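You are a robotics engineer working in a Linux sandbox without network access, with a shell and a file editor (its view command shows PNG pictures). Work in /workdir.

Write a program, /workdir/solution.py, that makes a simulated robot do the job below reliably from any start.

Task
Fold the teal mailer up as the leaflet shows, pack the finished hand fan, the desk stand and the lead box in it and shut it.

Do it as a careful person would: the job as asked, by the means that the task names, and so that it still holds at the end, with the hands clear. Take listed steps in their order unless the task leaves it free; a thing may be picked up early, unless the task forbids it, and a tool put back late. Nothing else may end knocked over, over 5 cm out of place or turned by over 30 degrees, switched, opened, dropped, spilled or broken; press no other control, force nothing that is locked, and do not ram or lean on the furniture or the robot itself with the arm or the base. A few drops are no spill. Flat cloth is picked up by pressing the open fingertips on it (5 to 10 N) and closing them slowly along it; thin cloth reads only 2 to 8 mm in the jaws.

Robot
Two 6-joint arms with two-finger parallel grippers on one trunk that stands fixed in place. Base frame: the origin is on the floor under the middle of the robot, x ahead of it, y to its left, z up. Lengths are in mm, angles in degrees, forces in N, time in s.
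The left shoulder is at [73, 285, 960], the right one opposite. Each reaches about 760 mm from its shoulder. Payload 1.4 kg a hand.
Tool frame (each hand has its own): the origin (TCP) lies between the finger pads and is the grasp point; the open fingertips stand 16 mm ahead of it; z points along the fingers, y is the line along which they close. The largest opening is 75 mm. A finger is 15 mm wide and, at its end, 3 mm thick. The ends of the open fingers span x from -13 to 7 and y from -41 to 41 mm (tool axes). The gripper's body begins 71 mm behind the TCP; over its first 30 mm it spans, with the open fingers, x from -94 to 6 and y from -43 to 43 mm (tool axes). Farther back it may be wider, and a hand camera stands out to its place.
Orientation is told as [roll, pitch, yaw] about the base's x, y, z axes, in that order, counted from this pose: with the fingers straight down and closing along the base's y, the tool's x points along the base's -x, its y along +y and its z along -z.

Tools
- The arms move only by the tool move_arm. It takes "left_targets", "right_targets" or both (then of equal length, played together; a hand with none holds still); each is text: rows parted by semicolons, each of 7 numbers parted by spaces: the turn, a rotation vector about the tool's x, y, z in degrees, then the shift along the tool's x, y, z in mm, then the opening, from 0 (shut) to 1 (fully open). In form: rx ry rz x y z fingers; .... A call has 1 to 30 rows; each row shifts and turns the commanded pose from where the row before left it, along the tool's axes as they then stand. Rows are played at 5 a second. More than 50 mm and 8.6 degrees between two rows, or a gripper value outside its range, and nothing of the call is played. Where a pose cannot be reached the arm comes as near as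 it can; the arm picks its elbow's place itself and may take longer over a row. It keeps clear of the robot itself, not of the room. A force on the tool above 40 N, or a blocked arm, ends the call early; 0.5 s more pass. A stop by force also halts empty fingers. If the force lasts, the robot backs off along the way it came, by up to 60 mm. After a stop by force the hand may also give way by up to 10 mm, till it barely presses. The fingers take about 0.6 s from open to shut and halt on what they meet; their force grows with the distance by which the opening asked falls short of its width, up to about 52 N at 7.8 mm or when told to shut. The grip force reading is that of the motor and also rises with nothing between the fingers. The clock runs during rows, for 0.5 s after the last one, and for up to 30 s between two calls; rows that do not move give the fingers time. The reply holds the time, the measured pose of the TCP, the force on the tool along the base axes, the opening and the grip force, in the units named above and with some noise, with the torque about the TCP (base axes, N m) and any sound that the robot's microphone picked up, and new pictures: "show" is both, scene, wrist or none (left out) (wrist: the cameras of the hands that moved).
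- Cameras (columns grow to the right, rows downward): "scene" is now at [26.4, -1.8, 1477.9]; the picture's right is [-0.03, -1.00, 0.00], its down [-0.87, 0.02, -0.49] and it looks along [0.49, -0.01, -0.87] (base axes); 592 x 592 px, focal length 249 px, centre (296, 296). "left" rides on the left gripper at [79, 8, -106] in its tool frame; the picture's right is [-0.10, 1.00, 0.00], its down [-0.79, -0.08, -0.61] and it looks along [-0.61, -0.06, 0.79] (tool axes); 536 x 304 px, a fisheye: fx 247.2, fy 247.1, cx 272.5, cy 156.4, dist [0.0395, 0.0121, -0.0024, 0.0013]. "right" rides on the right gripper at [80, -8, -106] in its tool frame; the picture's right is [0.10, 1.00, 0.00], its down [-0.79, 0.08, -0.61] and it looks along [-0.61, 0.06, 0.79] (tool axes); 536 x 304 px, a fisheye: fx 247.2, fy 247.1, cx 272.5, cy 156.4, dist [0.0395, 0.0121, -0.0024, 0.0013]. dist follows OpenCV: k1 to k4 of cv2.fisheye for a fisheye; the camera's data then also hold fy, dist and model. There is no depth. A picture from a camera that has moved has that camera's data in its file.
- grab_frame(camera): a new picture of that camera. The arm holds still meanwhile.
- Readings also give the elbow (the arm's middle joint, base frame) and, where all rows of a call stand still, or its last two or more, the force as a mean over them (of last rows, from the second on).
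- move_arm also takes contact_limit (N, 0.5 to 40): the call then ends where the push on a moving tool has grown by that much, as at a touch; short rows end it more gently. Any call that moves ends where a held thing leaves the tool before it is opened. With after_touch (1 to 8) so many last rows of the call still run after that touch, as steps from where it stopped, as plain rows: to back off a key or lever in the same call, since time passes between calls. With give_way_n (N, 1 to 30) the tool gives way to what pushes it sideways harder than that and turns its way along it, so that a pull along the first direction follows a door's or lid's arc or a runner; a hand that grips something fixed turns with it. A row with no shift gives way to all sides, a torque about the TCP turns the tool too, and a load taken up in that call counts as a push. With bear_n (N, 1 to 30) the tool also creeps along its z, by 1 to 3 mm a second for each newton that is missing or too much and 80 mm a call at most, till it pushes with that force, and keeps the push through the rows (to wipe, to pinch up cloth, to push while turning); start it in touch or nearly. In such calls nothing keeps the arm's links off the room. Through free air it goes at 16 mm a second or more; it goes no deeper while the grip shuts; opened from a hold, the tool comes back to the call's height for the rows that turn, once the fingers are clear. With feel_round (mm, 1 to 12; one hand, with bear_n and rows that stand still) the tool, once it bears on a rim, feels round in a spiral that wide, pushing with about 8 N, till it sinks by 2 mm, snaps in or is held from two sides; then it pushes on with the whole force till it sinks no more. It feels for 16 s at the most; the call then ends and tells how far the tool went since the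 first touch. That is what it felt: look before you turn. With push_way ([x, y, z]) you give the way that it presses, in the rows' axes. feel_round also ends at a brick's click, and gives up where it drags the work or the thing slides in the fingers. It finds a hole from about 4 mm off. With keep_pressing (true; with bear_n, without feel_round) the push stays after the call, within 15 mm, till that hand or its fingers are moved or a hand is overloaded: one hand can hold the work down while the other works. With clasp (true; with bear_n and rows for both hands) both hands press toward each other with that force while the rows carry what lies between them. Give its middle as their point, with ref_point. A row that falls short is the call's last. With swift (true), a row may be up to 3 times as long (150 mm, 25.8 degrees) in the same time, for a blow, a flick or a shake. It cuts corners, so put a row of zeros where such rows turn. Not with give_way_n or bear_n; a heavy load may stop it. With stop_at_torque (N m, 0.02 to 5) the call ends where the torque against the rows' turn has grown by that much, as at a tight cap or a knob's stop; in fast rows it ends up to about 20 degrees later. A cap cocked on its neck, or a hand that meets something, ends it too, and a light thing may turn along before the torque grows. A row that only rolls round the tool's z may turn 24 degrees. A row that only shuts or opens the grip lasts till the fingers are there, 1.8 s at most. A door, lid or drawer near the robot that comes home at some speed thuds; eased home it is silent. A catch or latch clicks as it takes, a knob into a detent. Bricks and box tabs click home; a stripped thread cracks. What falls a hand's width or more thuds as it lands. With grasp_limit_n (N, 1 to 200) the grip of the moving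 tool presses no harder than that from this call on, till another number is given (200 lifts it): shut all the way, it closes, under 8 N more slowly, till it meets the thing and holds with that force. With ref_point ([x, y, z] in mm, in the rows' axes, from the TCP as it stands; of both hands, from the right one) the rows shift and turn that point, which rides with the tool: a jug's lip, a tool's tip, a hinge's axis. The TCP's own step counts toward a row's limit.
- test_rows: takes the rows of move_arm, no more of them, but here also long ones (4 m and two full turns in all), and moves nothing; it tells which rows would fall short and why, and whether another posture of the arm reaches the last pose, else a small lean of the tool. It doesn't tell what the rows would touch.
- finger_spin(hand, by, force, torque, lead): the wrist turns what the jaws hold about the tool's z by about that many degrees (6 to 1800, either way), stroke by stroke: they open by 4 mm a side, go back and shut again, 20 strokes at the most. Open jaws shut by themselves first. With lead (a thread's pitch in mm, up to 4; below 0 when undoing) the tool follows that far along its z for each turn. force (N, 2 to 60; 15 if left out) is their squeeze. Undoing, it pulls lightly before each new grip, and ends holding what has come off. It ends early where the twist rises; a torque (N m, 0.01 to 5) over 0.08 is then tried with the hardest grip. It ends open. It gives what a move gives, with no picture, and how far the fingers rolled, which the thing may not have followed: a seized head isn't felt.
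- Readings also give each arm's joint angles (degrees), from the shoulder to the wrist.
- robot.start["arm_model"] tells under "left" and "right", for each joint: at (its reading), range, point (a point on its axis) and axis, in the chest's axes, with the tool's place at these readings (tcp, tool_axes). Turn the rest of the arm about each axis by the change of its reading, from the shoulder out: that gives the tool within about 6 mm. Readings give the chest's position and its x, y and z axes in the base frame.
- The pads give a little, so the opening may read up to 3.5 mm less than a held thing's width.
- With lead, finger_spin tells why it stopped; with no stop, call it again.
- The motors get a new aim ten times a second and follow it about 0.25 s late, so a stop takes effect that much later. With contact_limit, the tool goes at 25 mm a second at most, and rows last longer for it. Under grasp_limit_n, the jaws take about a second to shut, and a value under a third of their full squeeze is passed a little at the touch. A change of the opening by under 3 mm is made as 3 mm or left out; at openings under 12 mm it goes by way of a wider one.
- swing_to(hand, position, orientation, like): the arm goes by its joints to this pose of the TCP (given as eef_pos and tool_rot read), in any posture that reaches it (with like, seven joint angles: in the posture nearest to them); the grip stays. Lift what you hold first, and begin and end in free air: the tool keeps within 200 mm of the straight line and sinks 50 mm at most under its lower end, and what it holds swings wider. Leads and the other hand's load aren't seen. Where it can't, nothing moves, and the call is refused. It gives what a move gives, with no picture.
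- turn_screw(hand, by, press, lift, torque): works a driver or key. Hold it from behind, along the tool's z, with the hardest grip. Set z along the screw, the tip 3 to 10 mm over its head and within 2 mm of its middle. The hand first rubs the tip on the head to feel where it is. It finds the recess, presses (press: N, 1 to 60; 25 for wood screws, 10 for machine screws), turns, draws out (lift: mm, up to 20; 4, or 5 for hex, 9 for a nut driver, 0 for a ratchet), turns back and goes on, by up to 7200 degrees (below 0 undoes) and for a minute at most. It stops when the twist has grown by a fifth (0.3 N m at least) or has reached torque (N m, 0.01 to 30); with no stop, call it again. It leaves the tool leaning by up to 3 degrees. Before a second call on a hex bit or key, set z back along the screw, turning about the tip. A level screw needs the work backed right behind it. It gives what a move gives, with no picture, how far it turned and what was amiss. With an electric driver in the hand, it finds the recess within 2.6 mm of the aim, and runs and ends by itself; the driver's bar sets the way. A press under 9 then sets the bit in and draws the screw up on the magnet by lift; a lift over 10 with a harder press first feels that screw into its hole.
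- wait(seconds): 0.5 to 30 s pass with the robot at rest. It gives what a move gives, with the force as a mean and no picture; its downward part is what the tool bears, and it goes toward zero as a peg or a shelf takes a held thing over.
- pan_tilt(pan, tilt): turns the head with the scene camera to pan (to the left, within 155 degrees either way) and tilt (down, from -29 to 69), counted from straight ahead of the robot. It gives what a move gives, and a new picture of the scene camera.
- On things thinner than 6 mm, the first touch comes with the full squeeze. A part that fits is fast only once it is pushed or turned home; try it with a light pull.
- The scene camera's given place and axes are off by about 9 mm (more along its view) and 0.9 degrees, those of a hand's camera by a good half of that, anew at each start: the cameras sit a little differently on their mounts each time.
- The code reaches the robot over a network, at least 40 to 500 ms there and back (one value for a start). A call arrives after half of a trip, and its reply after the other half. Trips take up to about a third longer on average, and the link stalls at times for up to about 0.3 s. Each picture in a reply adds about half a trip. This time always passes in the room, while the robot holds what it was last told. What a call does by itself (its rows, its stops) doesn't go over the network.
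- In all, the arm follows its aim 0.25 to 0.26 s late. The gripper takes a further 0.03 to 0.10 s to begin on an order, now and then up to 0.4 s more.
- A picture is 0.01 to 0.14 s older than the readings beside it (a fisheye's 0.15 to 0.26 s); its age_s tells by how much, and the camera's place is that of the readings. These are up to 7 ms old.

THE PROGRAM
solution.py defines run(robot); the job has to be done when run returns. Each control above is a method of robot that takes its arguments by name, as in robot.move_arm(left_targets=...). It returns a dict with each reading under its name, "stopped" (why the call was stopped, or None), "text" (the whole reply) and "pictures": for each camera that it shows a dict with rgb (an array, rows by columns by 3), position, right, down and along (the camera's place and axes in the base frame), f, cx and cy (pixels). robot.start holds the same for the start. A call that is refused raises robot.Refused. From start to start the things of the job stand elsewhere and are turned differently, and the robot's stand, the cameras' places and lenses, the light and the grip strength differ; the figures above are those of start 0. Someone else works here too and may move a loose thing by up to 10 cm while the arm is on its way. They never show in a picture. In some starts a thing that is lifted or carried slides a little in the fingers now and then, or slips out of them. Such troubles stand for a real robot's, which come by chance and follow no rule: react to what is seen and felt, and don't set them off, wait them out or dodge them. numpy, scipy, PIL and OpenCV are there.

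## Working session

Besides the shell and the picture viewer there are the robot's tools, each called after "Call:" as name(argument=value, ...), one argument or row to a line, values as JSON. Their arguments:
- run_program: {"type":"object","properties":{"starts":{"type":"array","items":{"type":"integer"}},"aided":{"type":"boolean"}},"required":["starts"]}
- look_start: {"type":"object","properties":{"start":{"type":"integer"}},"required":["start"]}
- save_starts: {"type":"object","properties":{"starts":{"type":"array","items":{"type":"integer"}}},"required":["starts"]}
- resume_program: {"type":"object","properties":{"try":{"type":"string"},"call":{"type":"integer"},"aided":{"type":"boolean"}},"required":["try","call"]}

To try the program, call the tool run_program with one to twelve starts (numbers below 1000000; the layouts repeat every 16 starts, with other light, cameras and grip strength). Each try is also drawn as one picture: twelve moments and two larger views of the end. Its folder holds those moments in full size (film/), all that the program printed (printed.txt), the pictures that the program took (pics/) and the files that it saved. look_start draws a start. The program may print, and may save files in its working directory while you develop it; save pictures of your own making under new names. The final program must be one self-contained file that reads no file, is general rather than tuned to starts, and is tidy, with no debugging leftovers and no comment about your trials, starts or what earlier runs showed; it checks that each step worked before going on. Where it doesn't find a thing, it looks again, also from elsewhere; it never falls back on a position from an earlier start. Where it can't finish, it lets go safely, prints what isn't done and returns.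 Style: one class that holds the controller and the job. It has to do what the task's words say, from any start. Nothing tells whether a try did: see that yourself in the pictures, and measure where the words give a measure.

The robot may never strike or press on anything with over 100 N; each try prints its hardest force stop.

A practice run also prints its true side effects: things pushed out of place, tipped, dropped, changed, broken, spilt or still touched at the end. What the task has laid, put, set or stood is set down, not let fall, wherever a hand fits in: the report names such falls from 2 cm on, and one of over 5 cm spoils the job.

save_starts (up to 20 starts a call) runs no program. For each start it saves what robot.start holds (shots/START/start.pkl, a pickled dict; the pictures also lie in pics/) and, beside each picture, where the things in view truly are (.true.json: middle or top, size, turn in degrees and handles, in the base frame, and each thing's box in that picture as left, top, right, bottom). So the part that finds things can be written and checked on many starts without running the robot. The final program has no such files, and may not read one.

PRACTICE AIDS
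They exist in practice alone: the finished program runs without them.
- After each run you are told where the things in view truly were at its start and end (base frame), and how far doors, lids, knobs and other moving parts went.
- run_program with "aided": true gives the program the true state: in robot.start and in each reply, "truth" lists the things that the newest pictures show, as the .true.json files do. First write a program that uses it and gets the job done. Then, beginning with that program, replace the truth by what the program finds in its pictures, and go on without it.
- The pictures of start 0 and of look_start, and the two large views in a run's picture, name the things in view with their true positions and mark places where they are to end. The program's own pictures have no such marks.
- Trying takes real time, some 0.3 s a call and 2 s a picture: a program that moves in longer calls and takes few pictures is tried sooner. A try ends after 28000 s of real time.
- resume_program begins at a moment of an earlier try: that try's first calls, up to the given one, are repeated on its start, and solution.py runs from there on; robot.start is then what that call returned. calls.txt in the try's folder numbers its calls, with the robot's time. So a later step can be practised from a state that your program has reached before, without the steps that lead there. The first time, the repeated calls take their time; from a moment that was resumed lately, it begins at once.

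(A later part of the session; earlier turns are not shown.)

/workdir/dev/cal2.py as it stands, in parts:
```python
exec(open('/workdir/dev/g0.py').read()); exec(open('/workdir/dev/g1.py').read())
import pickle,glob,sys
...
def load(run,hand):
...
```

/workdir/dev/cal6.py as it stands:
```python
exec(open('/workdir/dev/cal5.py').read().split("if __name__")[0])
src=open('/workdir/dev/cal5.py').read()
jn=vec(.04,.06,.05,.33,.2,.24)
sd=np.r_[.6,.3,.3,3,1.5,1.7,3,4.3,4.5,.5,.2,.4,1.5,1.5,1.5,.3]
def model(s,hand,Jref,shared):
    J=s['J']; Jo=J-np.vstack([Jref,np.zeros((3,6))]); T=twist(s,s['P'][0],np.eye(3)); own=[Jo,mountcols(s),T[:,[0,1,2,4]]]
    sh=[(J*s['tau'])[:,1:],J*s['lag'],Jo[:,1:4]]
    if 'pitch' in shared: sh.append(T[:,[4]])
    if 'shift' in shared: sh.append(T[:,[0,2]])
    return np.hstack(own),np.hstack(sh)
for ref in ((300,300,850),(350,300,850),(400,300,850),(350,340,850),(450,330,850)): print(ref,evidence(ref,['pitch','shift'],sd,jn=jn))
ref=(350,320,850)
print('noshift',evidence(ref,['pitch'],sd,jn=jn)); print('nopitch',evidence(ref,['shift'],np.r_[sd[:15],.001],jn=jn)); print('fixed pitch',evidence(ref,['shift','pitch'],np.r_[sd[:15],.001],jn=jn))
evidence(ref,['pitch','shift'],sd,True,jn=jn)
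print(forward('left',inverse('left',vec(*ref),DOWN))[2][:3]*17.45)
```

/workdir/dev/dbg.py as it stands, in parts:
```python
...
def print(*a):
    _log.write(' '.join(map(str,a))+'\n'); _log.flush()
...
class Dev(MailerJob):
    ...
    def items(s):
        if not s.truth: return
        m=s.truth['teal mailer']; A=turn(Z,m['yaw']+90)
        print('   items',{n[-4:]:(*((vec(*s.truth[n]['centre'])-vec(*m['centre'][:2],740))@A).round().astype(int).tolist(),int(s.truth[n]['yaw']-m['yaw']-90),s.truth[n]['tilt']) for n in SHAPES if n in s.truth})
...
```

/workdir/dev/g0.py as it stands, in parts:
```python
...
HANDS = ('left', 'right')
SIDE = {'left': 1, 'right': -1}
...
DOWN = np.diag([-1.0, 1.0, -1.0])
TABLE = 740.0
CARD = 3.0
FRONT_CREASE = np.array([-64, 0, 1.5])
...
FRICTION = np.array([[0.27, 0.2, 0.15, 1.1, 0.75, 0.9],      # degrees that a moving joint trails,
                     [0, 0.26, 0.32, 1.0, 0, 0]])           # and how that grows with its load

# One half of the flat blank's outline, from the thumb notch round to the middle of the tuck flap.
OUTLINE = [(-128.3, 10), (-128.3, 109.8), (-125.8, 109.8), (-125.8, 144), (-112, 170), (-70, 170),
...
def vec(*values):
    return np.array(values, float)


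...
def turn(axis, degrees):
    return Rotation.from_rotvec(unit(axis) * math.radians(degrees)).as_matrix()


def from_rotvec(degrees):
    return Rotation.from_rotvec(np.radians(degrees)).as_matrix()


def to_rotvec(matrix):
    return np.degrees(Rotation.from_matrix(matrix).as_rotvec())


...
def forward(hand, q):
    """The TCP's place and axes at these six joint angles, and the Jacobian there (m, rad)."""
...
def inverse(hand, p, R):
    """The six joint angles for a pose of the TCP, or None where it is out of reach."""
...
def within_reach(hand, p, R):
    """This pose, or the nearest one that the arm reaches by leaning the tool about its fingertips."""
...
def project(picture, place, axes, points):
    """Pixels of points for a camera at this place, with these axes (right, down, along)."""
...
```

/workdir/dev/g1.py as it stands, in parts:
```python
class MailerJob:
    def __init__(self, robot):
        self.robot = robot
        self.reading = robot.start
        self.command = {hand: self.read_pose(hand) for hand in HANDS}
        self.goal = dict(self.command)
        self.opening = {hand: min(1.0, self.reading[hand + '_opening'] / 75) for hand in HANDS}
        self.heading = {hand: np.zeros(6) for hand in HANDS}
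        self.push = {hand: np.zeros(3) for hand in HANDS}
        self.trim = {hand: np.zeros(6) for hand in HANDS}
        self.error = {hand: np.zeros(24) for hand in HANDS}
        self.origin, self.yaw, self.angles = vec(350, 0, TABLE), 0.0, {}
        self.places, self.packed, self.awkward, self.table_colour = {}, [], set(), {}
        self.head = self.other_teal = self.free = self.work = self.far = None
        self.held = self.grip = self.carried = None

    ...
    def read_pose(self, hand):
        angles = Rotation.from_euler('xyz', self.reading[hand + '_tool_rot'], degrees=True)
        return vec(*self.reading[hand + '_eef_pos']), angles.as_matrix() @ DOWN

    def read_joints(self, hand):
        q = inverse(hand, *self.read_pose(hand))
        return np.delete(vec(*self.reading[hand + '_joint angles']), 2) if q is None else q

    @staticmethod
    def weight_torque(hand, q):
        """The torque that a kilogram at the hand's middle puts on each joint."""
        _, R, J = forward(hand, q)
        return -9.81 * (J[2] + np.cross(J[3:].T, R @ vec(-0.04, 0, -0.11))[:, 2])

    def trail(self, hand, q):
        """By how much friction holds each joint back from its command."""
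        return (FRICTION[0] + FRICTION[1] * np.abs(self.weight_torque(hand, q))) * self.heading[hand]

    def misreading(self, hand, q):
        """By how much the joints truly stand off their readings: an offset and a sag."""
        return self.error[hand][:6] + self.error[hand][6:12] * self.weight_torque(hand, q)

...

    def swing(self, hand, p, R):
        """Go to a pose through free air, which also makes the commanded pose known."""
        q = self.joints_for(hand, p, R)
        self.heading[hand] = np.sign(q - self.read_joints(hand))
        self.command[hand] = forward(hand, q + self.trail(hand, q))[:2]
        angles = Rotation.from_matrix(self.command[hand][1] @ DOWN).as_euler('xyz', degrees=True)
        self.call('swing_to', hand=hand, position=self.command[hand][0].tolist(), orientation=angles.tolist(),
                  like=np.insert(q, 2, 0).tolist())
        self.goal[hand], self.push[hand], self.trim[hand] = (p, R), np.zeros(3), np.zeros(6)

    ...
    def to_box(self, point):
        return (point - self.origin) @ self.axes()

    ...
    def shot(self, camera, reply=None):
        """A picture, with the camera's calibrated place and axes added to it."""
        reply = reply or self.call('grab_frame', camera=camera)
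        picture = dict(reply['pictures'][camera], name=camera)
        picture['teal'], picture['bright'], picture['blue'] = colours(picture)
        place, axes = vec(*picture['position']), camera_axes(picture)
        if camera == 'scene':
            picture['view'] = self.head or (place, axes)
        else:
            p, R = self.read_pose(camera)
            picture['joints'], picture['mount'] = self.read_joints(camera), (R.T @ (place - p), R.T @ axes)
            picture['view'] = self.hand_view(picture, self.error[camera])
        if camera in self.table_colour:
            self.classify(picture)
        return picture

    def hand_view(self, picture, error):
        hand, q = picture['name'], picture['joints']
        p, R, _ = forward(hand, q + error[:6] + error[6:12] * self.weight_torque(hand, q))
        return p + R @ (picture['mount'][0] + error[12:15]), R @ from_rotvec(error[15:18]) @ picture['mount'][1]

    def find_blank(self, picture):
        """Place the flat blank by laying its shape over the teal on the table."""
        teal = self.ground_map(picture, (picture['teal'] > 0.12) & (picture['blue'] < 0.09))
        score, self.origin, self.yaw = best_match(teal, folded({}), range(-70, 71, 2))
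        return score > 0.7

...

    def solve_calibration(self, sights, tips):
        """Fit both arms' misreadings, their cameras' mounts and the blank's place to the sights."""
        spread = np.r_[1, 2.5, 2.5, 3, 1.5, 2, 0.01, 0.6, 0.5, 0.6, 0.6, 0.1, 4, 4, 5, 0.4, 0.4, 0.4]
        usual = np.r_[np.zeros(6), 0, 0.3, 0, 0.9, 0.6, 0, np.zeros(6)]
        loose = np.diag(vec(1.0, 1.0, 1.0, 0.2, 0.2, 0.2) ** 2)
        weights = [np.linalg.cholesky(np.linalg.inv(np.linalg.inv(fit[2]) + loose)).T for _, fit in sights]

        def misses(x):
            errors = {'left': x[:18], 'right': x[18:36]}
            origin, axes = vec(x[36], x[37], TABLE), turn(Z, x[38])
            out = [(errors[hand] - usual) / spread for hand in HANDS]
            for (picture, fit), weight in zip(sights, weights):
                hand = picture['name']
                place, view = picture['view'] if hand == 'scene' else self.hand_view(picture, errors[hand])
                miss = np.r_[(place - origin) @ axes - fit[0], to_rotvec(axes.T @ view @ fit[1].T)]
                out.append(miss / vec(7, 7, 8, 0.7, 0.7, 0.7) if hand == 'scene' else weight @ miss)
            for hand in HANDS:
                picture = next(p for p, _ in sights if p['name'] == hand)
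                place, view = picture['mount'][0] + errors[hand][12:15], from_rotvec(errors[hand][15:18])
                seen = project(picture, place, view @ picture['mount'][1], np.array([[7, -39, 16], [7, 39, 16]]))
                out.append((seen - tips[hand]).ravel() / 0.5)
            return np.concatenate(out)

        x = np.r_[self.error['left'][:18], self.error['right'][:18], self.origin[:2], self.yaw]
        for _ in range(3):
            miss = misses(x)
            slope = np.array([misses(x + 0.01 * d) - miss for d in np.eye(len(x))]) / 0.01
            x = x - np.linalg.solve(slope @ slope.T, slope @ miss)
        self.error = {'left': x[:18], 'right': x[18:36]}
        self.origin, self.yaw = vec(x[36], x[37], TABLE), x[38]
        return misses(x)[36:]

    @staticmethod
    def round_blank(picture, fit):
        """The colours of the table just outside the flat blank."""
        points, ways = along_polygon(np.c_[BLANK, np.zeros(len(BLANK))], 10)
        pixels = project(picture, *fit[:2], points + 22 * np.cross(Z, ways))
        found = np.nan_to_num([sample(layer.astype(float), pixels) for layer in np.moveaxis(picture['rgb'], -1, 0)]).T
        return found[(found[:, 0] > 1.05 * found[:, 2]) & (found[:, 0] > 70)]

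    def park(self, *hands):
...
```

```bash
cd /workdir; sed -i '1s/.*/exec(open("\/workdir\/dev\/cal5.py").read().split("\\nif __name__")[0])/' dev/cal6.py; python3 dev/cal6.py
```

```text
(300, 300, 850) 2632.2576076868445
(350, 300, 850) 2631.7427097017044
(400, 300, 850) 2633.5037931794586
(350, 340, 850) 2625.5394163889096
(450, 330, 850) 2635.8635935486877
noshift 2626.26384594914
nopitch 3329.497565292814
fixed pitch 2694.8598158924565
[[ 0.75  0.31  0.15  3.67  1.53 -2.4  -2.67 -4.4   4.03 -0.6   0.18  0.35  0.86  2.38 -1.05 -0.47]
 [-0.11 -0.11  0.05 -1.88  0.24  0.03  2.63  2.13 -6.66 -0.01  0.2   0.04  1.86  1.09 -1.79  0.03]
 [ 0.09 -0.11 -0.15  0.76 -0.55  0.09 -2.89  6.21  1.69 -0.05 -0.25 -0.15  0.94 -0.1   2.43  0.2 ]
 [-0.07 -0.54 -0.39  2.79  0.27  0.53  4.22  6.27 -1.88  1.21  0.18 -0.11 -0.84  0.07  1.41  0.52]
 [-0.22  0.08  0.43 -4.45 -2.03 -3.89 -0.35  1.39  0.26  0.08  0.24  0.2   0.82  0.85 -0.09 -0.25]
 [-1.09  0.4  -0.12 -0.14 -2.62  0.92  5.43 -4.34 -8.74  0.1  -0.05  0.02 -1.83 -2.43 -1.28  0.01]
 [ 0.9   0.02  0.05  2.67  1.67 -0.84 -2.85 -5.12  4.47 -0.14  0.04  0.14 -0.99  0.66  1.23 -0.09]
 [-0.4  -0.04 -0.02 -2.45 -0.66 -0.87  1.45 -2.23 -5.13  0.36 -0.   -0.   -1.01 -0.08 -1.22  0.04]]
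sd [0.59 0.27 0.22 2.7  1.43 1.51 3.1  4.38 4.63 0.49 0.16 0.15 1.21 1.28 1.45 0.27]
[ 0.17 -0.09  0.75  0.61  1.91 -0.48 -0.09 -0.12 -0.52 -0.5  -0.71  0.16  0.06  0.96 -0.99 -0.73 -1.39]
chi 1.2044168029038813
[[ 0.35 -1.92 -6.23 -4.19 -0.17  0.  ]
 [-5.06 -0.11 -0.37 -0.25  2.9  -0.77]
 [ 0.   -4.72 -3.13  0.77  0.05 -0.  ]]
```

```bash
cd /workdir; python3 - <<'E'
t=open('dev/g0.py').read()
t=t.replace("""# One half of the flat blank's outline""","""SAG = np.array([0, 0.17, -0.09, 0.75, 0.6, 1.9])            # of the links below their motors, degrees per N m
PLAY = np.array([0.48, 0.1, 0.12, 0.52, 0.5, 0.71])          # the share of a motor's lag that its link adds

# One half of the flat blank's outline""").replace("# and how that grows with its load\n\nSAG","# and how that grows with its load\nSAG")
open('dev/g0.py','w').write(t)
t=open('dev/g1.py').read()
a=t.index("    def misreading(self"); b=t.index("    def swing(self")
t=t[:a]+'''    def misreading(self, hand, q, error, lag):
        """By how much the joints truly stand off their readings."""
        return error[:6] + SAG * self.weight_torque(hand, q) - PLAY * lag

    def true_pose(self, hand, q, error, lag):
        """Where the TCP is at these readings; the error holds the joints' offsets and the shoulder's."""
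        p, R, _ = forward(hand, q + self.misreading(hand, q, error, lag))
        tilt = turn(Y, error[9])
        return CHEST + tilt @ (p - CHEST) + error[6:9], tilt @ R

    def pose(self, hand):
        q = self.read_joints(hand)
        return self.true_pose(hand, q, self.error[hand], self.trail(hand, q))

    def joints_for(self, hand, p, R):
        """The readings at which the TCP truly has this pose."""
        error, tilt = self.error[hand], turn(Y, -self.error[hand][9])
        q = inverse(hand, *within_reach(hand, CHEST + tilt @ (p - error[6:9] - CHEST), tilt @ R))
        return q - self.misreading(hand, q, error, self.trail(hand, q))

'''+t[b:]
t=t.replace("self.error = {hand: np.zeros(24) for hand in HANDS}","self.error = {hand: np.zeros(16) for hand in HANDS}")
t=t.replace('''        q = self.joints_for(hand, p, R)
        arm = forward(hand, q)[2].T @ np.vstack([np.eye(3), np.cross(R[:, 2] * 0.016, np.eye(3)).T])
        change = q - self.joints_for(hand, *self.goal[hand])
        self.heading[hand] = np.clip(self.heading[hand] + change / 0.15, -1, 1)
''','''        change = self.joints_for(hand, p, R) - self.joints_for(hand, *self.goal[hand])
        self.heading[hand] = np.clip(self.heading[hand] + change / 0.15, -1, 1)
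        q = self.joints_for(hand, p, R)
        arm = forward(hand, q)[2].T @ np.vstack([np.eye(3), np.cross(R[:, 2] * 0.016, np.eye(3)).T])
''')
t=t.replace('''        q = self.joints_for(hand, p, R)
        self.heading[hand] = np.sign(q - self.read_joints(hand))
''','''        self.heading[hand] = np.sign(self.joints_for(hand, p, R) - self.read_joints(hand))
        q = self.joints_for(hand, p, R)
''')
t=t.replace('''            p, R = self.read_pose(camera)
            picture['joints'], picture['mount'] = self.read_joints(camera), (R.T @ (place - p), R.T @ axes)
''','''            (p, R), q = self.read_pose(camera), self.read_joints(camera)
            told = None if self.push[camera].any() else inverse(camera, *self.command[camera])
            picture['lag'] = self.trail(camera, q) if told is None else np.clip(told - q, -2.4, 2.4)
            picture['joints'], picture['mount'] = q, (R.T @ (place - p), R.T @ axes)
''')
a=t.index("    def hand_view(self"); b=t.index("    def find_blank(self")
t=t[:a]+'''    def hand_view(self, picture, error):
        p, R = self.true_pose(picture['name'], picture['joints'], error, picture['lag'])
        return p + R @ (picture['mount'][0] + error[10:13]), R @ from_rotvec(error[13:]) @ picture['mount'][1]

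'''+t[b:]
a=t.index("    def solve_calibration(self"); b=t.index("    @staticmethod\n    def round_blank")
t=t[:a]+'''    def solve_calibration(self, sights, tips):
        """Fit both arms' misreadings, their cameras' mounts and the blank's place to the sights."""
        spread = vec(0.7, 0.4, 0.4, 3, 1.6, 1.8, 1.6, 1.6, 1.6, 0.35, 4, 4.5, 5, 0.5, 0.4, 0.4)
        usual = vec(0, 0.16, 0.06, 0.96, 0, 0, -0.7, 0, -1.4, -1, 0, 0, 0, 0, 0, 0)
        weights = []
        for picture, fit in sights:
            loose = np.diag(vec(7, 7, 8, 0.7, 0.7, 0.7) ** 2)
            if picture['name'] != 'scene':
                J = forward(picture['name'], picture['joints'])[2]
                lever = np.cross(J[3:].T, (picture['view'][0] - forward(picture['name'], picture['joints'])[0]) / 1000).T
                J = np.vstack([self.axes().T @ (J[:3] + lever) * 17.45, self.axes().T @ J[3:]]) * vec(.05, .07, .06, .35, .22, .25)
                loose = J @ J.T + np.diag(vec(0.4, 0.4, 0.4, 0.05, 0.05, 0.05) ** 2)
            weights.append(np.linalg.cholesky(np.linalg.inv(np.linalg.inv(fit[2]) + loose)).T)

        def misses(x):
            errors = {'left': x[:16], 'right': x[16:32]}
            origin, axes = vec(x[32], x[33], TABLE), turn(Z, x[34])
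            out = []
            for (picture, fit), weight in zip(sights, weights):
                hand = picture['name']
                place, view = picture['view'] if hand == 'scene' else self.hand_view(picture, errors[hand])
                out.append(weight @ np.r_[(place - origin) @ axes - fit[0], to_rotvec(axes.T @ view @ fit[1].T)])
            for hand, error in errors.items():
                home = forward(hand, inverse(hand, vec(350, 320 * SIDE[hand], 850), DOWN))[2][:3] * 17.45
                out.append((error - usual + np.r_[np.zeros(6), home @ error[:6], np.zeros(7)]) / spread)
                picture = next(p for p, _ in sights if p['name'] == hand)
                place, view = picture['mount'][0] + error[10:13], from_rotvec(error[13:]) @ picture['mount'][1]
                out.append((project(picture, place, view, np.array([[7, -39, 16], [7, 39, 16]])) - tips[hand]).ravel() / 0.5)
            return np.concatenate(out)

        x = np.r_[self.error['left'], self.error['right'], self.origin[:2], self.yaw]
        for _ in range(4):
            miss = misses(x)
            slope = np.array([misses(x + 0.01 * d) - miss for d in np.eye(len(x))]) / 0.01
            trust = 1 / (1 + (miss / 4) ** 2) if _ > 0 else 1
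            x = x - np.linalg.solve((slope * trust) @ slope.T, slope @ (trust * miss))
        self.error = {'left': x[:16], 'right': x[16:32]}
        self.origin, self.yaw = vec(x[32], x[33], TABLE), x[34]
        return misses(x)

'''+t[b:]
open('dev/g1.py','w').write(t)
t=open('dev/g0.py').read()
t=t.replace("TABLE = 740.0\n","CHEST = np.array([60, 0, 960.0])\nTABLE = 740.0\n")
open('dev/g0.py','w').write(t)
E
cat > dev/cal7.py <<'E'
exec(open('/workdir/dev/cal2.py').read().split("\nif __name__")[0])
def job(d):
    s=MailerJob.__new__(MailerJob); s.error={h:np.zeros(16) for h in HANDS}; s.origin=d['origin'].copy(); s.yaw=d['yaw']; return s
rng=np.random.default_rng(0)
for r in (1,3,10,12):
    S={}
    for h in HANDS:
        d,S[h]=load(f'076_start{r}',h); fits={o['n']:o['fit'] for o in d['sights'] if o['pic']['name']==h}
        S[h]=[s for s in S[h] if not (r==10 and s['n']==133)]
        for s in S[h]:
            s['pic']['lag']=np.clip(s['lag'],-2.4,2.4) if not s['push'].any() else (FRICTION[0]+FRICTION[1]*np.abs(s['tau']))*s['head']; s['fit']=fits[s['n']]
    scene=[(o['pic'],o['fit']) for o in d['sights'] if o['pic']['name']=='scene' and o['fit']][:1]
    free={h:[s for s in S[h] if not s['push'].any()] for h in HANDS}
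    full=job(d); m=full.solve_calibration(scene+[(s['pic'],s['fit']) for h in HANDS for s in free[h]],d['tips'])
    print(r,'full',m.std().round(2),full.origin[:2]-d['truth'][0][:2],round(full.yaw-d['truth'][1],2))
    def truetip(s,h):
        e=full.error[h]; V=s['fit'][1]; R=V@(from_rotvec(e[13:])@s['pic']['mount'][1]).T; return s['fit'][0]-R@(s['pic']['mount'][0]+e[10:13])+R@vec(0,0,16)
    def test(j,tag):
        out=f'  {tag:8} o {j.origin[:2]-d["truth"][0][:2]}'
        for h in HANDS:
            E=[];Zs=[]
            for s in S[h]:
                p,R=j.true_pose(h,s['q'],j.error[h],(FRICTION[0]+FRICTION[1]*np.abs(s['tau']))*s['head']); tip=j.to_box(p+R@vec(0,0,16))
                if s['push'].any(): Zs.append(tip[2])
                else: E.append(tip-truetip(s,h))
            E=np.array(E); out+=f' | {h[0]} mean {E.mean(0).round(1)} sd {E.std(0).round(1)} z {np.round(Zs[::2],1)}'
        print(out)
    test(full,'full'); print('     seen z',[np.round([truetip(s,h)[2] for s in S[h] if s['push'].any()],1) for h in HANDS])
    for extra in (0,5):
        j=job(d); pick={h:[s for s in free[h] if s['n']<23 and (h=='left')==(s['n']<15)] for h in HANDS}
        for h in HANDS: pick[h]+=free[h][6::5][:extra]
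        j.solve_calibration(scene+[(s['pic'],s['fit']) for h in HANDS for s in pick[h]],d['tips']); test(j,f'{len(pick["left"])}+{len(pick["right"])}')
E
python3 dev/cal7.py
```

```text
1 full 1.04 [-2.07 -1.74] 0.06
  full     o [-2.07 -1.74] | l mean [ 0.1 -0.3  0.2] sd [1.6 1.6 1.7] z [4.9 5.8 5.4] | r mean [-0.1 -0.1  0.1] sd [1.7 1.3 1.4] z [4.3 4.5 3.9]
     seen z [array([6.2, 6.1, 8.8, 8.6, 7.1, 6.5]), array([3.2, 2.9, 7. , 6.7, 3.9, 3.8])]
  4+2      o [-3.26 -1.53] | l mean [ 0.2 -1.  -0.5] sd [1.7 1.8 1.6] z [4.6 4.9 5.2] | r mean [1.1 0.  1.9] sd [1.8 1.3 1.5] z [6.  6.6 5.6]
  9+7      o [-2.72 -1.42] | l mean [ 0.1 -0.4  0.1] sd [1.7 1.7 1.6] z [4.9 5.6 5.3] | r mean [ 0.7 -0.6  1.6] sd [1.8 1.3 1.5] z [5.7 6.  5.5]
3 full 0.97 [-0.7   0.32] 0.11
  full     o [-0.7   0.32] | l mean [-0.1 -0.1 -0. ] sd [2.  1.3 1.2] z [6.5 6.9 6.2] | r mean [0.3 0.1 0.2] sd [1.4 1.9 1.4] z [3.5 2.8]
     seen z [array([5.9, 5.5, 8.7, 8.5, 6.2, 6. ]), array([6.2, 6.1, 4. , 4. ])]
  5+4      o [-1.27 -0.48] | l mean [-0.1  0.  -0.1] sd [2.1 1.4 1.2] z [6.3 7.6 6. ] | r mean [0.2 1.3 1.9] sd [1.6 2.1 1.5] z [4.8 3.2]
  10+9     o [-0.31  0.3 ] | l mean [-0.2  0.1  0.2] sd [2.1 1.4 1.2] z [6.8 7.6 6.3] | r mean [ 0.1 -0.1  1.3] sd [1.3 1.8 1.4] z [4.5 3.7]
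10 full 1.15 [0.42 0.74] 0.23
  full     o [0.42 0.74] | l mean [0.4 0.1 0.2] sd [2.2 1.3 1.3] z [7.4 7.5 7.2] | r mean [-0.  -0.1  0. ] sd [2.3 2.5 1.7] z [3.8 4.6 4.9]
     seen z [array([6.2, 5.9, 8.2, 8.3, 6.3, 6.3]), array([3.4, 3.6, 6.7, 6.8, 4.7, 4.5])]
  5+4      o [0.51 0.13] | l mean [-0.4  0.2  0. ] sd [2.2 1.3 1.3] z [7.2 7.  7. ] | r mean [-0.1  0.5  1.3] sd [2.3 2.5 1.7] z [5.1 5.9 6.2]
  10+9     o [0.81 1.32] | l mean [-0.1 -0.5  0.2] sd [2.3 1.3 1.4] z [7.2 7.1 6.9] | r mean [-0.8 -0.7  0.1] sd [2.3 2.6 1.7] z [3.9 4.7 5.4]
12 full 0.96 [ 0.87 -0.22] 0.26
  full     o [ 0.87 -0.22] | l mean [-0.3 -0.   0.3] sd [1.4 1.5 1.3] z [5.3 6.3 5.6] | r mean [-0.   0.1  0.1] sd [1.6 1.6 1.2] z [4.6 5.  4.7]
     seen z [array([6. , 6. , 8.7, 8.4, 6.6, 6.3]), array([3.5, 3.1, 5.9, 6.1, 3.9, 3.5])]
  4+3      o [0.03 1.15] | l mean [-0.3 -1.6 -0.6] sd [1.5 1.8 1.3] z [4.9 5.2 4.7] | r mean [-1.3  0.1  2.1] sd [1.8 1.5 1.2] z [6.8 7.5 6.7]
  9+8      o [0.2  0.09] | l mean [ 0.2 -0.5 -0. ] sd [1.6 1.5 1.3] z [4.8 5.9 5.3] | r mean [-0.5  0.4  1.6] sd [1.6 1.4 1.2] z [6.  6.9 6.3]
```

```bash
cd /workdir; cat dev/g2.py dev/g7.py dev/all.py
```

```text
    # ------------------------------------------------------------------ hand poses in the box frame

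    def way(self, hand, point, lean, opening=None, push=(0, 0, 0), spot=TIP):
        """A waypoint that is told as for the left hand, and mirrored for the right one.

        The lean is (outward, toward the robot, camera turned outward); the spot of the tool
        comes to the point.
        """
        mirror = vec(1, SIDE[hand], 1)
        R = lean if np.ndim(lean) == 2 else leaning(*lean)
        return self.at(mirror * point, R * mirror * mirror[:, None], opening, mirror * push, mirror * spot)

    def go(self, hand, *points, **options):
        return self.move(**{hand: [self.way(hand, *point) for point in points]}, **options)

    def hold(self, hand, point, lean, force=11):
        """Press the box's floor down with the shut fingertips."""
        x, y = point
        self.go(hand, ((x, y + 40, 100), lean, 0), step=40)
        self.land(hand, (x, y, 3), lean, 0, TIP)
        self.go(hand, ((x, y, 3), lean, 0, (0, 0, -force)), step=6)
        self.held = hand, (x, y), lean, force

    def let_go(self):
        hand, (x, y), lean, _ = self.held
        self.go(hand, ((x, y, 3), lean), ((x, y + 40, 100), lean), step=35)
        self.held = None

    def land(self, hand, point, lean, opening, spot, force=4):
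        """Bring a spot of the tool down on what lies at a point, slowly at the end."""
        point, free = vec(*point), (0, 0, 0)
        self.go(hand, (point + 28 * Z, lean, opening, free, spot), step=22)
        self.go(hand, (point + 11 * Z, lean, opening, free, spot), step=9)
        self.go(hand, (point, lean, opening, (0, 0, -force), spot), step=3.5)

    def lift_edge(self, hand, hinge, outward, length, lean, opening, spot, force, angle):
        """Raise a flat panel to an angle by a fingertip that presses on its cut edge."""
        def way(a, push, beyond=0.0):
            return hinge + (length + beyond) * (outward * cosd(a) + Z * sind(a)), lean, opening, push, spot

        self.land(hand, way(0, 0, 8)[0], lean, opening, spot, 1.5)
        self.go(hand, way(0, -force[0] * outward - 1 * Z), step=4)
        self.go(hand, *[way(a, -np.interp(a, (0, angle), force) * outward + Z * min(a / 8, 1.5))
                        for a in np.linspace(0, angle, 9)[1:]], step=4)
        self.note_step(f'edge {angle}', hand, spot)
        return way

    def pry(self, hand, hinge, outward, length, lean, spot, force):
        """Bend a flat panel so that it stays a little off the table and a fingertip gets under it."""
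        way = self.lift_edge(hand, hinge, outward, length, lean, 1, spot, (force, 0.75 * force), 28)
        self.call('wait', seconds=1)
        self.go(hand, way(20, -0.5 * force * outward), way(12, (0, 0, 0), 12), step=6)
        self.note_step('left', hand, spot)

    def carry(self, x, y, yaw, grips):
        """Slide the mailer to a place with both hands, which are on it at the given waypoints."""
        def spots():
            return np.array([self.to_base(self.where(hand))[:2] for hand in HANDS])

        first, start = spots(), np.r_[self.origin[:2], self.yaw]
        aim = now = start
        for _ in range(3):
            rest = vec(x, y, yaw) - now
            if np.linalg.norm(rest * (1, 1, 3)) < 6:
                break
            ways = {hand: [] for hand in HANDS}
            for *place, self.yaw in np.linspace(aim, aim + rest, 2 + int(abs(rest[2]) / 6))[1:]:
                self.origin = vec(*place, TABLE)
                for hand in HANDS:
                    p, R, opening, push = self.way(hand, *grips[hand])
                    drag = p - (ways[hand] or [self.goal[hand]])[-1][0]
                    ways[hand].append((p, R, opening, push + 3.5 * drag / (np.linalg.norm(drag) + 2)))
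            self.move(**ways, step=10)
            aim, last = aim + rest, spots()
            spin = np.angle(complex(*(last[1] - last[0])) / complex(*(first[1] - first[0])), deg=True)
            now = np.r_[last.mean(0) + turn(Z, spin)[:2, :2] @ (start[:2] - first.mean(0)), start[2] + spin]
            self.debug('carried', now)
        self.origin, self.yaw = vec(*now[:2], TABLE), now[2]
        self.move(**{hand: [self.way(hand, *grips[hand])] for hand in HANDS}, step=10)

    def both(self, *points, **options):
        return self.move(**{hand: [self.way(hand, *point) for point in points] for hand in HANDS}, **options)

    def slide_box(self, x, y, yaw=0.0, half=150):
        """Slide the mailer over the table under the shut fingertips of both hands."""
        lean = (20, 5, 85)
        self.both(((-15, half + 50, 110), lean, 0), step=40)
        self.both(((-15, half, 30), lean), step=22)
        self.both(((-15, half, 14), lean), step=9)
        press = ((-15, half, 3), lean, 0, (0, 0, -5))
        self.both(press, step=3.5)
        self.carry(x, y, yaw, {hand: press for hand in HANDS})
        self.both(((-15, half, 3), lean), ((-15, half + 50, 110), lean), step=25)
        self.locate()
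        self.note_step('slid', 'left')

    def place_box(self, place):
        """Slide the mailer till it lies at a place, square to the robot."""
        for _ in range(3):
            if np.linalg.norm(self.origin - place) < 14 and abs(self.yaw) < 4:
                return
            self.slide_box(*place[:2])

    def relax(self, hand):
        """Take the hand's present pose as its goal, so that it no longer pulls."""
        self.move(**{hand: [(*self.pose(hand), None, np.zeros(3))]})

    @staticmethod
    def on_wing(wall, wing, twist, opening=0.0, push=(0, 0, 0), back=0.0, lid=0.0):
        """The waypoint of a hand that has the lid by a wing, at these angles of back wall and wing."""
        R = turn(Z, -twist) @ turn(X, -90) @ DOWN
        point = vec(0, 101.7, 0) + turn(X, wing) @ (vec(73, 36 if twist < 10 else 30, 0) - back * R[:, 2])
        T = turn(Y, -wall - lid)
        return vec(64 + 65 * cosd(wall), 0, 1.5 + 65 * sind(wall)) + T @ point, T @ turn(X, wing) @ R, opening, push, (0, 0, 4)

    @staticmethod
    def on_front_wall(wall, opening=0.0, push=(0, 0, 0), back=0.0, tilt=0.0, flat=0.0):
        """The waypoint of a hand that has the front wall, with the floor tilted up about the back wall's crease."""
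        R = turn(Y, tilt + wall - 90) @ leaning(33, 0, 90)
        point = vec(64, 0, 1.5) + turn(Y, tilt) @ (vec(-128, 68, 0) + 44 * vec(-cosd(wall - flat), 0, sind(wall - flat)))
        return point - back * R[:, 2], R, opening, push, (0, 0, 4)

    def pinch(self, hand, point):
        """Shut the fingers at a waypoint, and tell whether card is between them."""
        self.go(hand, point, point, point)
        return 1 < self.reading[hand + '_opening'] < 6

    def take_wing(self, hand):
        """Pry up one of the lid's wings and pinch it."""
        way = self.on_wing
        self.hold(OTHER[hand], (190, 70), (25, 15, 60))
        twist = np.interp(self.origin[0], (315, 385), (-12, -20))
        hinge, steep = vec(206, 101.7, 0), way(0, 73, twist)[1]
        self.go(hand, ((197, 170, 70), steep, 1, (0, 0, 0), OUTER_TIP), step=40)
        self.pry(hand, hinge, Y, 56.3, steep, OUTER_TIP, 8)
        self.lift_edge(hand, hinge, Y, 54, steep, 0.4, (0, 15, 16), (5, 1), 48)
        self.go(hand, way(0, 58, twist, 0.2, back=20), way(0, 58, twist, 0.2), step=6)
        if not self.pinch(hand, way(0, 58, twist)):
            raise Failed('the wing was missed')
        self.note_step('pinch', hand)
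        self.let_go()
        return twist

    def lift_back_wall(self, hand, twist):
        """Raise lid and back wall half way, and take the wing anew with the hand turned for the rest."""
        way = self.on_wing
        self.go(hand, *[way(a, np.interp(a, (20, 45, 65), (58, 45, 30)), twist,
                            push=min(a / 25, 2 + a / 60) * vec(-sind(a), 0, cosd(a))) for a in np.linspace(5, 60, 12)], step=12)
        self.call('wait', seconds=3)
        self.note_step('bw 60', hand)
        self.go(hand, way(42, 35, twist), way(42, 35, twist, 0.16), way(42, 35, twist, 0.16), way(42, 32, 21, 0.16, back=-10), step=10)
        if not self.pinch(hand, way(42, 32, 21, back=-10)):
            raise Failed('the wing slipped')
        self.note_step('regrip', hand, cam=1)

    def draw_out(self, hand):
        """Slide the mailer away from the robot, into the room that the raised lid has left."""
        def way(wall, opening=0.0, back=0.0):
            return self.on_wing(wall, np.interp(wall, (45, 65, 90), (30, 15, -3)), 21, opening, back=back)

        self.go(hand, *[way(a) for a in (54, 66, 78, 88)], step=12)
        self.call('wait', seconds=3)
        self.go(hand, way(70), way(50), way(48, 0.5), way(48, 0.5), way(48, 0.5, 60), step=16)
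        self.let_go()
        self.angles.update({'back': 46, hand + '_wing': 22})
        self.locate(back=10, **{hand + '_wing': 10})
        self.note_step('half up', hand)
        self.place_box(self.work)
        self.hold(OTHER[hand], (4, 166), (23, 18, -50))
        self.locate(back=6)
        wall = self.angles['back']
        self.go(hand, ((90, 260, 170), (45, 10, 20), 0.7), way(wall, 0.7, 55), step=35)
        self.go(hand, way(wall, 0.7), step=14)
        if not self.pinch(hand, way(wall)):
            raise Failed('the wing was missed')
        self.note_step('wing again', hand, cam=1)

    def overbend_back_wall(self, hand):
        """Bend the back wall so far that it springs back to about upright."""
        def way(wall, down, ahead):
            return self.on_wing(wall, np.interp(wall, (45, 65, 90, 150), (30, 15, -3, -12)), 21,
                                push=ahead * vec(-sind(wall), 0, cosd(wall)) - down * Z, lid=np.interp(wall, (135, 160), (0, -7)))

        for part in np.array_split(np.linspace(54, 160, 18), 4):
            self.go(hand, *[way(a, np.interp(a, (70, 95), (0, 7)), 2 + a / 60) for a in part], step=12)
            self.note_step(f'bw {part[-1]:.0f}', hand)
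        self.call('wait', seconds=6)
        self.note_step('held', hand)
        self.go(hand, *[way(a, (a - 80) / 12, 0) for a in (150, 130, 115, 100, 90)], step=18)
        self.note_step('back', hand)

    def raise_back_wall(self, hand):
        twist = self.take_wing(hand)
        self.hold(OTHER[hand], (4, 166), (23, 18, -50))
        self.note_step('holder', OTHER[hand])
        self.lift_back_wall(hand, twist)
        if self.origin[0] < self.work[0] - 18:
            self.draw_out(hand)
        self.overbend_back_wall(hand)
        self.angles.update(back=90)


    # ------------------------------------------------------------------ the job

    def prepare(self):
        self.calibrate()
        self.survey()
        self.mark('surveyed')
        self.clear_room()
        self.rise(*HANDS)
        self.park(*HANDS)
        self.locate()
        self.mark('cleared')
        self.place_box(self.flat_place())

    def fold_walls(self):
        self.raise_back_wall('left')
        self.mark('back wall')
        self.raise_front_wall('right')
        self.shift_box(*self.work[:2] - (10, 0))

    def fold_sides(self):
        self.fold_ears('left')
        self.dress_back_wall('left')
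        self.roll_side_wall('left')
        self.mark('left side')
        self.hand_over('left')
        self.fold_ears('right')
        self.roll_side_wall('right')
        self.press_side_walls()

    def pack_things(self):
        self.pack(STAND, 42)
        self.pack(LEAD_BOX, -42)
        self.pack(FAN)

    def shut(self):
        self.locate()
        self.hold_side_wall('right')
        self.shift_box(min(440, self.far - 215), min(self.work[1], 0))
        self.fold_flap('left')
        self.leave_side_wall('right')
        self.locate(flap=10)
        self.mark('flap')
        self.fold_wings()
        self.mark('wings')
        self.tuck_wings()
        self.mark('wings in')
        self.tuck_flap()
        self.press_lid()
        self.park(*HANDS)
def exp(s):
    for stage in (s.prepare,s.fold_walls,s.fold_sides,s.pack_things,s.shut):
        stage(); s.mark(stage.__name__)
    s.call('wait',seconds=5); s.note_step('end','left'); s.items()
```

```bash
cd /workdir; cat dev/g3.py dev/g6.py
```

```text
    def note_grip(self, hand, hinged=True):
        """Note how the hand lies on the front wall, or on a fixed wall, while the floor is on the table."""
        p, R = self.pose(hand)
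        R = self.axes().T @ R
        normal = R[:, 1] * np.sign(R[0, 1])
        T = turn(Y, math.degrees(math.atan2(normal[0], normal[2]))) if hinged else np.eye(3)
        self.grip = hand, T.T @ (self.to_box(p) - FRONT_CREASE), T.T @ R, hinged

    def follow_grip(self):
        """Tell the mailer's place from the hand that holds it."""
        hand, p, R, _ = self.grip
        place, axes = self.pose(hand)
        across = axes @ R.T @ Y
        self.yaw = math.degrees(math.atan2(-across[0], across[1]))
        self.origin = (place - axes @ R.T @ p - self.axes() @ FRONT_CREASE) * (1, 1, 0) + TABLE * Z
        self.debug('  grip says', self.origin, round(self.yaw, 1))

    def steady(self, wall=88, down=8, heel=0):
        """The waypoint of the hand that holds the mailer; heel lifts the left side."""
        _, p, R, hinged = self.grip
        T, H, edge = turn(Y, wall * hinged), turn(X, heel), vec(0, -113 * np.sign(heel), 0)
        return self.at(edge + H @ (FRONT_CREASE + T @ p - edge), H @ T @ R, 0, -down * Z, (0, 0, 0))

    def steer(self, *points, **options):
        return self.move(**{self.grip[0]: points}, **options)

    def shift_box(self, x, y):
        """Slide the mailer to a place by its front wall, square to the robot."""
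        self.steer(self.steady(down=2), step=10)
        self.origin, self.yaw = vec(x, y, TABLE), 0.0
        self.steer(self.steady(down=2), self.steady(), step=14)
        self.locate()
        self.note_grip(self.grip[0], self.grip[3])
        self.steer(self.steady())

    def raise_front_wall(self, hand):
        """Tip the mailer back by its lid, take the front wall, set the floor down and bend the wall past upright."""
        other, way = OTHER[hand], self.on_front_wall
        self.let_go()
        self.origin, self.yaw = self.work + (-40, 10 * SIDE[hand], 0), 0.0
        self.go(other, *[self.on_wing(a, np.interp(a, (38, 80), (25, 0)), 21) for a in (78, 64, 50, 38)], step=14)
        self.note_step('tipped', other)
        away = [self.way(other, *self.on_wing(38, 25, 21, 0.3, back=back)) for back in (0, 0, 50)]
        self.angles.update({'floor': 45, 'back': 85, other + '_wing': 22})
        self.locate(floor=12, back=12)
        tilt = self.angles['floor']
        bend = 56 - tilt
        self.go(hand, way(bend, 0.9, back=80, tilt=tilt, flat=0.8 * bend), step=40)
        self.go(hand, way(bend, 0.9, tilt=tilt, flat=0.8 * bend), step=12)
        self.note_step('round', hand, cam=1)
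        if not self.pinch(hand, way(bend, tilt=tilt, flat=0.4 * bend)):
            raise Failed('the front wall was missed')
        self.note_step('front pinch', hand)
        self.move(**{other: away + [self.way(other, (110, 290, 170), (35, 10, 20))]}, step=25)
        self.note_step('released', hand)
        self.go(hand, *[way(90 - (90 - bend) * t / tilt, tilt=t, push=(0, 0, 9 * t / tilt - 9)) for t in np.linspace(tilt, 0, 5)[1:]], step=12)
        self.angles.update({'floor': 0, 'front': 88, other + '_wing': 12})
        self.locate(back=6, **{other + '_wing': 10})
        self.note_grip(hand)
        self.note_step('down', hand)
        self.steer(*[self.steady(a, 9) for a in (90, 100, 108)], step=10)
        self.call('wait', seconds=5)
        self.note_step('fw 120', hand)
        self.steer(self.steady(100, 6), self.steady(90, 4), step=14)
        self.note_step('fw 90', hand)

    def fold_ears(self, hand, far=158):
        """Push the two ears on this hand's side far in, so that they spring back to square."""
        for end, leans, height, ahead in ((1, [(46, 30, -15), (43, 34, -32), (42, 36, -40)], 32, 1.5),
                                          (-1, [(14, 14, 0), (12, 20, 0), (8, 6, 0)], 45, 15)):
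            def way(a, radius=44, up=0.0, force=0.0):
                along, inward = vec(-end * sind(a), cosd(a), 0), vec(-end * cosd(a), -sind(a), 0)
                lean = [np.interp(a, (0, 90, 150), part) for part in zip(*leans)]
                return vec(64 * end, 109.8, height + up) + radius * along - 7 * inward, lean, 0, force * inward

            self.go(hand, ((60 * end, 235, 115), leans[0], 0), ((103 * end, 205, height + 18), leans[0]), step=35)
            aim = far - 22
            self.go(hand, way(-35, 54), *[way(a, force=1 + a / 100) for a in np.linspace(0, aim, 10)], step=14)
            for _ in range(3):
                x, y, _ = (self.where(hand) * (-end, SIDE[hand], 1)) + (64, -109.8, 0)
                short = far - math.degrees(math.atan2(x, y) % (2 * math.pi) + math.asin(ahead / math.hypot(x, y)))
                self.note_step(f'ear {end} {far - short:.0f}', hand)
                if short < 2:
                    break
                aim += min(short, 20)
                self.go(hand, way(aim, force=2.5), step=6)
            self.call('wait', seconds=3)
            self.note_step(f'ear {end}', hand, cam=1)
            self.go(hand, way(120), way(90, up=15), ((0, 185, 95), (25, 24, 0)), step=20)
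            self.note_step('ear left', hand)
        self.angles.update({hand + '_back_ear': 90, hand + '_front_ear': 90})

    def dress_back_wall(self, hand):
        """Set the back wall upright again where folding the ears has pushed it back."""
        way = self.on_wing
        self.steer(self.steady(70))
        self.follow_grip()
        self.go(hand, ((60, 260, 170), (45, 10, 20), 0.7), way(72, 6, 21, 0.7, back=55), step=35)
        self.go(hand, way(72, 6, 21, 0.7), step=14)
        self.pinch(hand, way(72, 6, 21))
        self.note_step('wing', hand)
        self.go(hand, *[way(a, -4, 21, push=2 * vec(-sind(a), 0, cosd(a))) for a in np.linspace(80, 100, 4)], step=12)
        self.call('wait', seconds=4)
        self.go(hand, *[way(a, -4, 21, 0.8) for a in (100, 100, 92, 84)], step=12)
        self.go(hand, way(84, -4, 21, 0.8, back=65), ((50, 230, 160), (55, 15, 10), 0.8), ((0, 280, 120), (52, 10, 0), 0), step=25)
        self.angles.update({'back': 86, hand + '_wing': 3})
        self.note_step('dressed', hand)

    def roll_side_wall(self, hand):
        """Raise a side panel, roll its inner wall over the ears and squeeze it home."""
        def way(outer, top, lean, opening=0.0, reach=43.0, force=0.0, off=3.0):
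            angles = outer + top * vec(0, 0.5, 1)
            along = np.array([vec(0, cosd(a), sind(a)) for a in angles])
            normal = np.cross(X, along[2])
            point = vec(-22, 113.3, 1.5) + vec(65, 6.7, reach) @ along - off * normal
            return point, (lean, 18, 0), opening, force * normal, (0, -37.5 * opening, 16)

        lean = (52, 10, 0)
        self.go(hand, ((-35, 280, 110), lean, 0), step=35)
        self.steer(self.steady(70, 1, 8 * SIDE[hand]), step=14)
        self.go(hand, ((-35, 275, 14), lean), ((-35, 228, 12), lean), step=14)
        self.note_step('under', hand, cam=1)
        self.move(**{hand: [self.way(hand, (-35, 222, 22), lean)], self.grip[0]: [self.steady(70, down=7)]}, step=10)
        self.note_step('lowered', hand, cam=1)
        self.go(hand, way(25, 6, 52, off=10), way(45, 18, 50, off=6), way(65, 28, 42, force=1), step=12)
        self.note_step('65', hand)
        self.go(hand, way(82, 38, 32, force=1), step=12)
        self.steer(self.steady(90, down=9), step=12)
        self.follow_grip()
        self.go(hand, way(90, 55, 18, 0.5, force=1.5), step=12)
        self.note_step('90', hand)
        self.go(hand, way(90, 75, 2, 0.9, force=2), way(90, 95, -12, 1, force=3), step=10)
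        self.note_step('over', hand, cam=1)
        self.go(hand, way(90, 110, -12, 1, force=4), way(90, 122, -10, 0.95, force=4), step=8)
        self.note_step('astride', hand, cam=1)
        final = (-22, 110, 24), (0, 18, 0), 0, (0, 0, -3)
        self.go(hand, *[((-22, y, z), (lean, 18, 0), opening, (0, 0, -3))
                        for y, z, lean, opening in ((103, 32, -9, 0.8), (104, 29, -7, 0.62), (106, 26, -4, 0.42), (108, 24, -2, 0.22))], step=8)
        self.note_step('closing', hand, cam=1)
        self.go(hand, final, final, final, step=8)
        self.note_step('squeezed', hand)
        press = (-22, 110, 27), (0, 18, 0), 0, (0, 0, -21)
        self.go(hand, press, step=8)
        heard = ''.join(self.go(hand, press, press, grasp_limit_n=limit)['text'] for limit in (14, 9))
        self.note_step(f'pressed {heard.count("click")}', hand)
        self.move(**{hand: [(*self.pose(hand), 0, np.zeros(3))]}, grasp_limit_n=200, step=12)
        self.angles.update({f'{hand}_{part}': 90 for part in ('outer', 'top', 'inner')})
        self.note_step('relaxed', hand)

    def hand_over(self, hand):
        """Hold the mailer by the finished side wall, and let go of the front wall."""
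        other = OTHER[hand]
        self.follow_grip()
        self.note_grip(hand, hinged=False)
        self.steer(self.steady())
        self.go(other, self.on_front_wall(90, 0.3), self.on_front_wall(90, 0.3), self.on_front_wall(90, 0.3, back=50), step=20)
        self.note_step('handed over', hand)

    def press_side_walls(self):
        """Let go of both side walls and press on their tops, so that the tabs sit deep in their slots."""
        lean = (0, 18, 0)
        self.follow_grip()
        self.both(*[((-22, 110, 26), lean, 0.4)] * 2, ((-22, 110, 95), lean, 0.4), ((-12, 110, 92), lean, 0), step=20)
        self.both(((-10, 110, 76), lean), step=8)
        self.both(((-10, 110, 69), lean, 0, (0, 0, -6)), ((-10, 110, 69), lean, 0, (0, 0, -20)), step=4)
        self.note_step('pressed', 'right')
        self.both(((-10, 110, 69), lean), ((-20, 130, 120), lean, 1), step=15)
        self.both(((-20, 280, 130), (0, 10, 70)), step=35)
        self.angles.update(front=90, back=90)
        self.locate()

    # ------------------------------------------------------------------ finding

    def classify(self, picture):
        """Tell bare table, teal card and lilac apart by their colours against the table's.

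        For the last two, each pixel gets its share of that colour, and whether that share tells anything.
        """
        rgb = cv2.GaussianBlur(picture['rgb'].astype(np.float32), (0, 0), 0.7)
        r, g, b = np.moveaxis(rgb / self.table_colour[picture['name']], -1, 0)
        red, blue = (r - g) / (r + g + 0.1), (b - g) / (b + g + 0.1)
        table = ((np.abs(red) < 0.04) | (rgb[..., 0] > 245) & (red < 0)) & (np.abs(blue) < 0.045) & (g > 0.3)
        card = (red < -0.22) & (blue < 0.145)
        lilac = (red + blue > 0.15) & (red > -0.06) & (red < 0.09) & (g > 0.2)
        picture['table'] = table
        picture['card'] = np.clip(-red / 0.3 - 0.1, 0, 1), table | card | grown(table, 2) & grown(card, 2)
        rest = table | card
        share = np.clip(np.where(grown(card, 2), 1 + red / 0.3, blue / 0.15 - 0.15), 0, 1)
        picture['lilac'] = np.where(rest, 0, np.where(lilac, 1, share)), rest | lilac | grown(rest, 2) & grown(lilac, 2)

    @staticmethod
    def ground_map(picture, mask, height=0.0):
        return np.nan_to_num(sample(mask.astype(np.float32), project(picture, *picture['view'], GROUND + height * Z))) > 0.5

    @staticmethod
    def covered(picture, solids):
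        return paint([project(picture, *picture['view'], solid) for solid in solids], picture['table'].shape) > 0

    def mailer(self):
        return placed(folded(self.angles), self.origin, self.axes())

    def thing(self, name):
        return placed(SHAPES[name], *self.places[name])

    def locate(self, picture=None, **doubts):
        """Fit the mailer's place, and the angles of the creases that are named with their doubts, to a scene picture."""
        picture = picture or self.shot('scene')
        names = list({**{name: 0 for name, angle in self.angles.items() if angle}, **doubts})

        def solids(x):
            return placed(folded(dict(zip(names, x[3:]))), vec(*x[:2], TABLE), turn(Z, x[2]))

        guess = np.r_[self.origin[:2], self.yaw, [self.angles.get(name, 0) for name in names]]
        spread = np.r_[25, 25, 8, [doubts.get(name, 2.5) for name in names]]
        x, shown, belied = fit_shape(picture, 'card', solids, guess, spread, self.other_teal)
        self.origin, self.yaw = vec(*x[:2], TABLE), x[2]
        self.angles.update({name: angle for name, angle in zip(names, x[3:]) if name in doubts})
        self.located(shown, belied, doubts)
        return shown, belied

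    def survey(self):
        """Map the free part of the table, choose where to fold, and find the three things."""
        picture = self.shot('scene')
        blank = grown(self.covered(picture, self.mailer()), 3)
        self.other_teal = grown((picture['card'][0] > 0.3) & ~blank, 2) & ~blank
        bare = self.ground_map(picture, picture['table'] | blank | grown(picture['lilac'][0] > 0.5, 3))
        _, parts = cv2.connectedComponents(grown(grown(grown(bare, 2), -6), 4).astype(np.uint8))
        row, column = ((self.origin - GROUND[0, 0])[:2] / CELL).astype(int)
        self.free = parts == parts[row, column]
        xs, ys = GROUND[:, 0, 0], GROUND[0, :, 1]
        taken = self.free[np.abs(xs - self.origin[0] - 80) < 100].mean(0) < 0.8
        y = np.clip(ys[taken & (ys < self.origin[1])].max(initial=-700) + 400, -50, 100)
        taken = self.free[:, np.abs(ys - y) < 110].mean(1) < 0.8
        self.far = xs[taken & (xs > self.origin[0])].min(initial=1000)
        self.work = vec(385, y, TABLE)
        self.debug('survey', self.work, self.far)
        for name in SHAPES:
            if not self.spot(name, picture, self.free):
                self.search(name)
        if self.brightness(picture, STAND) > self.brightness(picture, LEAD_BOX):
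            self.places[STAND], self.places[LEAD_BOX] = self.places[LEAD_BOX], self.places[STAND]
            for name in (STAND, LEAD_BOX):
                self.refit(name, picture)

    def brightness(self, picture, name):
        return picture['bright'][self.covered(picture, self.thing(name))].mean()

    def others(self, name):
        return [solid for other in self.places if other != name for solid in self.thing(other)]

    def refit(self, name, picture, *guesses):
        """Fit a thing's place to a picture; tells whether it is there."""
        def pose(x):
            return vec(*x[:2], TABLE), turn(Z, x[2])

        ignore = grown(self.covered(picture, self.others(name)), 2 if picture['name'] == 'scene' else 8)
        fits = [fit_shape(picture, 'lilac', lambda x: placed(SHAPES[name], *pose(x)), np.r_[place[:2], to_rotvec(axes)[2]],
                          vec(12, 12, 15), ignore) for place, axes in guesses or [self.places[name]]]
        x, shown, belied = min(fits, key=lambda fit: fit[2] / (fit[1] + 0.1))
        self.spotted(name, picture, x, shown, belied)
        if shown < 0.3 or belied > 0.45 * shown:
            return False
        self.places[name] = pose(x)
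        return True

    def spot(self, name, picture, region):
        """Look for a thing anywhere in a region of the table."""
        lilac = (picture['lilac'][0] > 0.5) & ~grown(self.covered(picture, self.others(name)), 3)
        score, place, yaw = best_match(self.ground_map(picture, lilac, 18) & region, SHAPES[name], range(-180, 180, 10))
        return score > 0.3 and self.refit(name, picture, (place, turn(Z, yaw)), (place, turn(Z, yaw + 180)))

    def search(self, name):
        """Look for a thing with the arms out of the view, and then with the hands' cameras."""
        self.rise(*HANDS)
        self.park(*HANDS)
        region = grown(self.free, 12)
        if self.spot(name, self.shot('scene'), region):
            return
        for hand in (TAKER[name], OTHER[TAKER[name]]):
            for x, y in ((330, 400), (330, 200)):
                self.move(**{hand: [(vec(x, y * SIDE[hand], 1010), DOWN), ()]}, step=45)
                if self.spot(name, self.shot(hand), region):
                    return
            self.park(hand)
        raise Failed(f'the {name} was not found')

    def rise(self, *hands):
        """Take hands straight up, out of what stands on the table."""
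        self.move(**{hand: [(np.maximum(p, (-999, -999, TABLE + 170)), R, None, np.zeros(3))]
                     for hand in hands for p, R in [self.goal[hand]]}, step=35)
```

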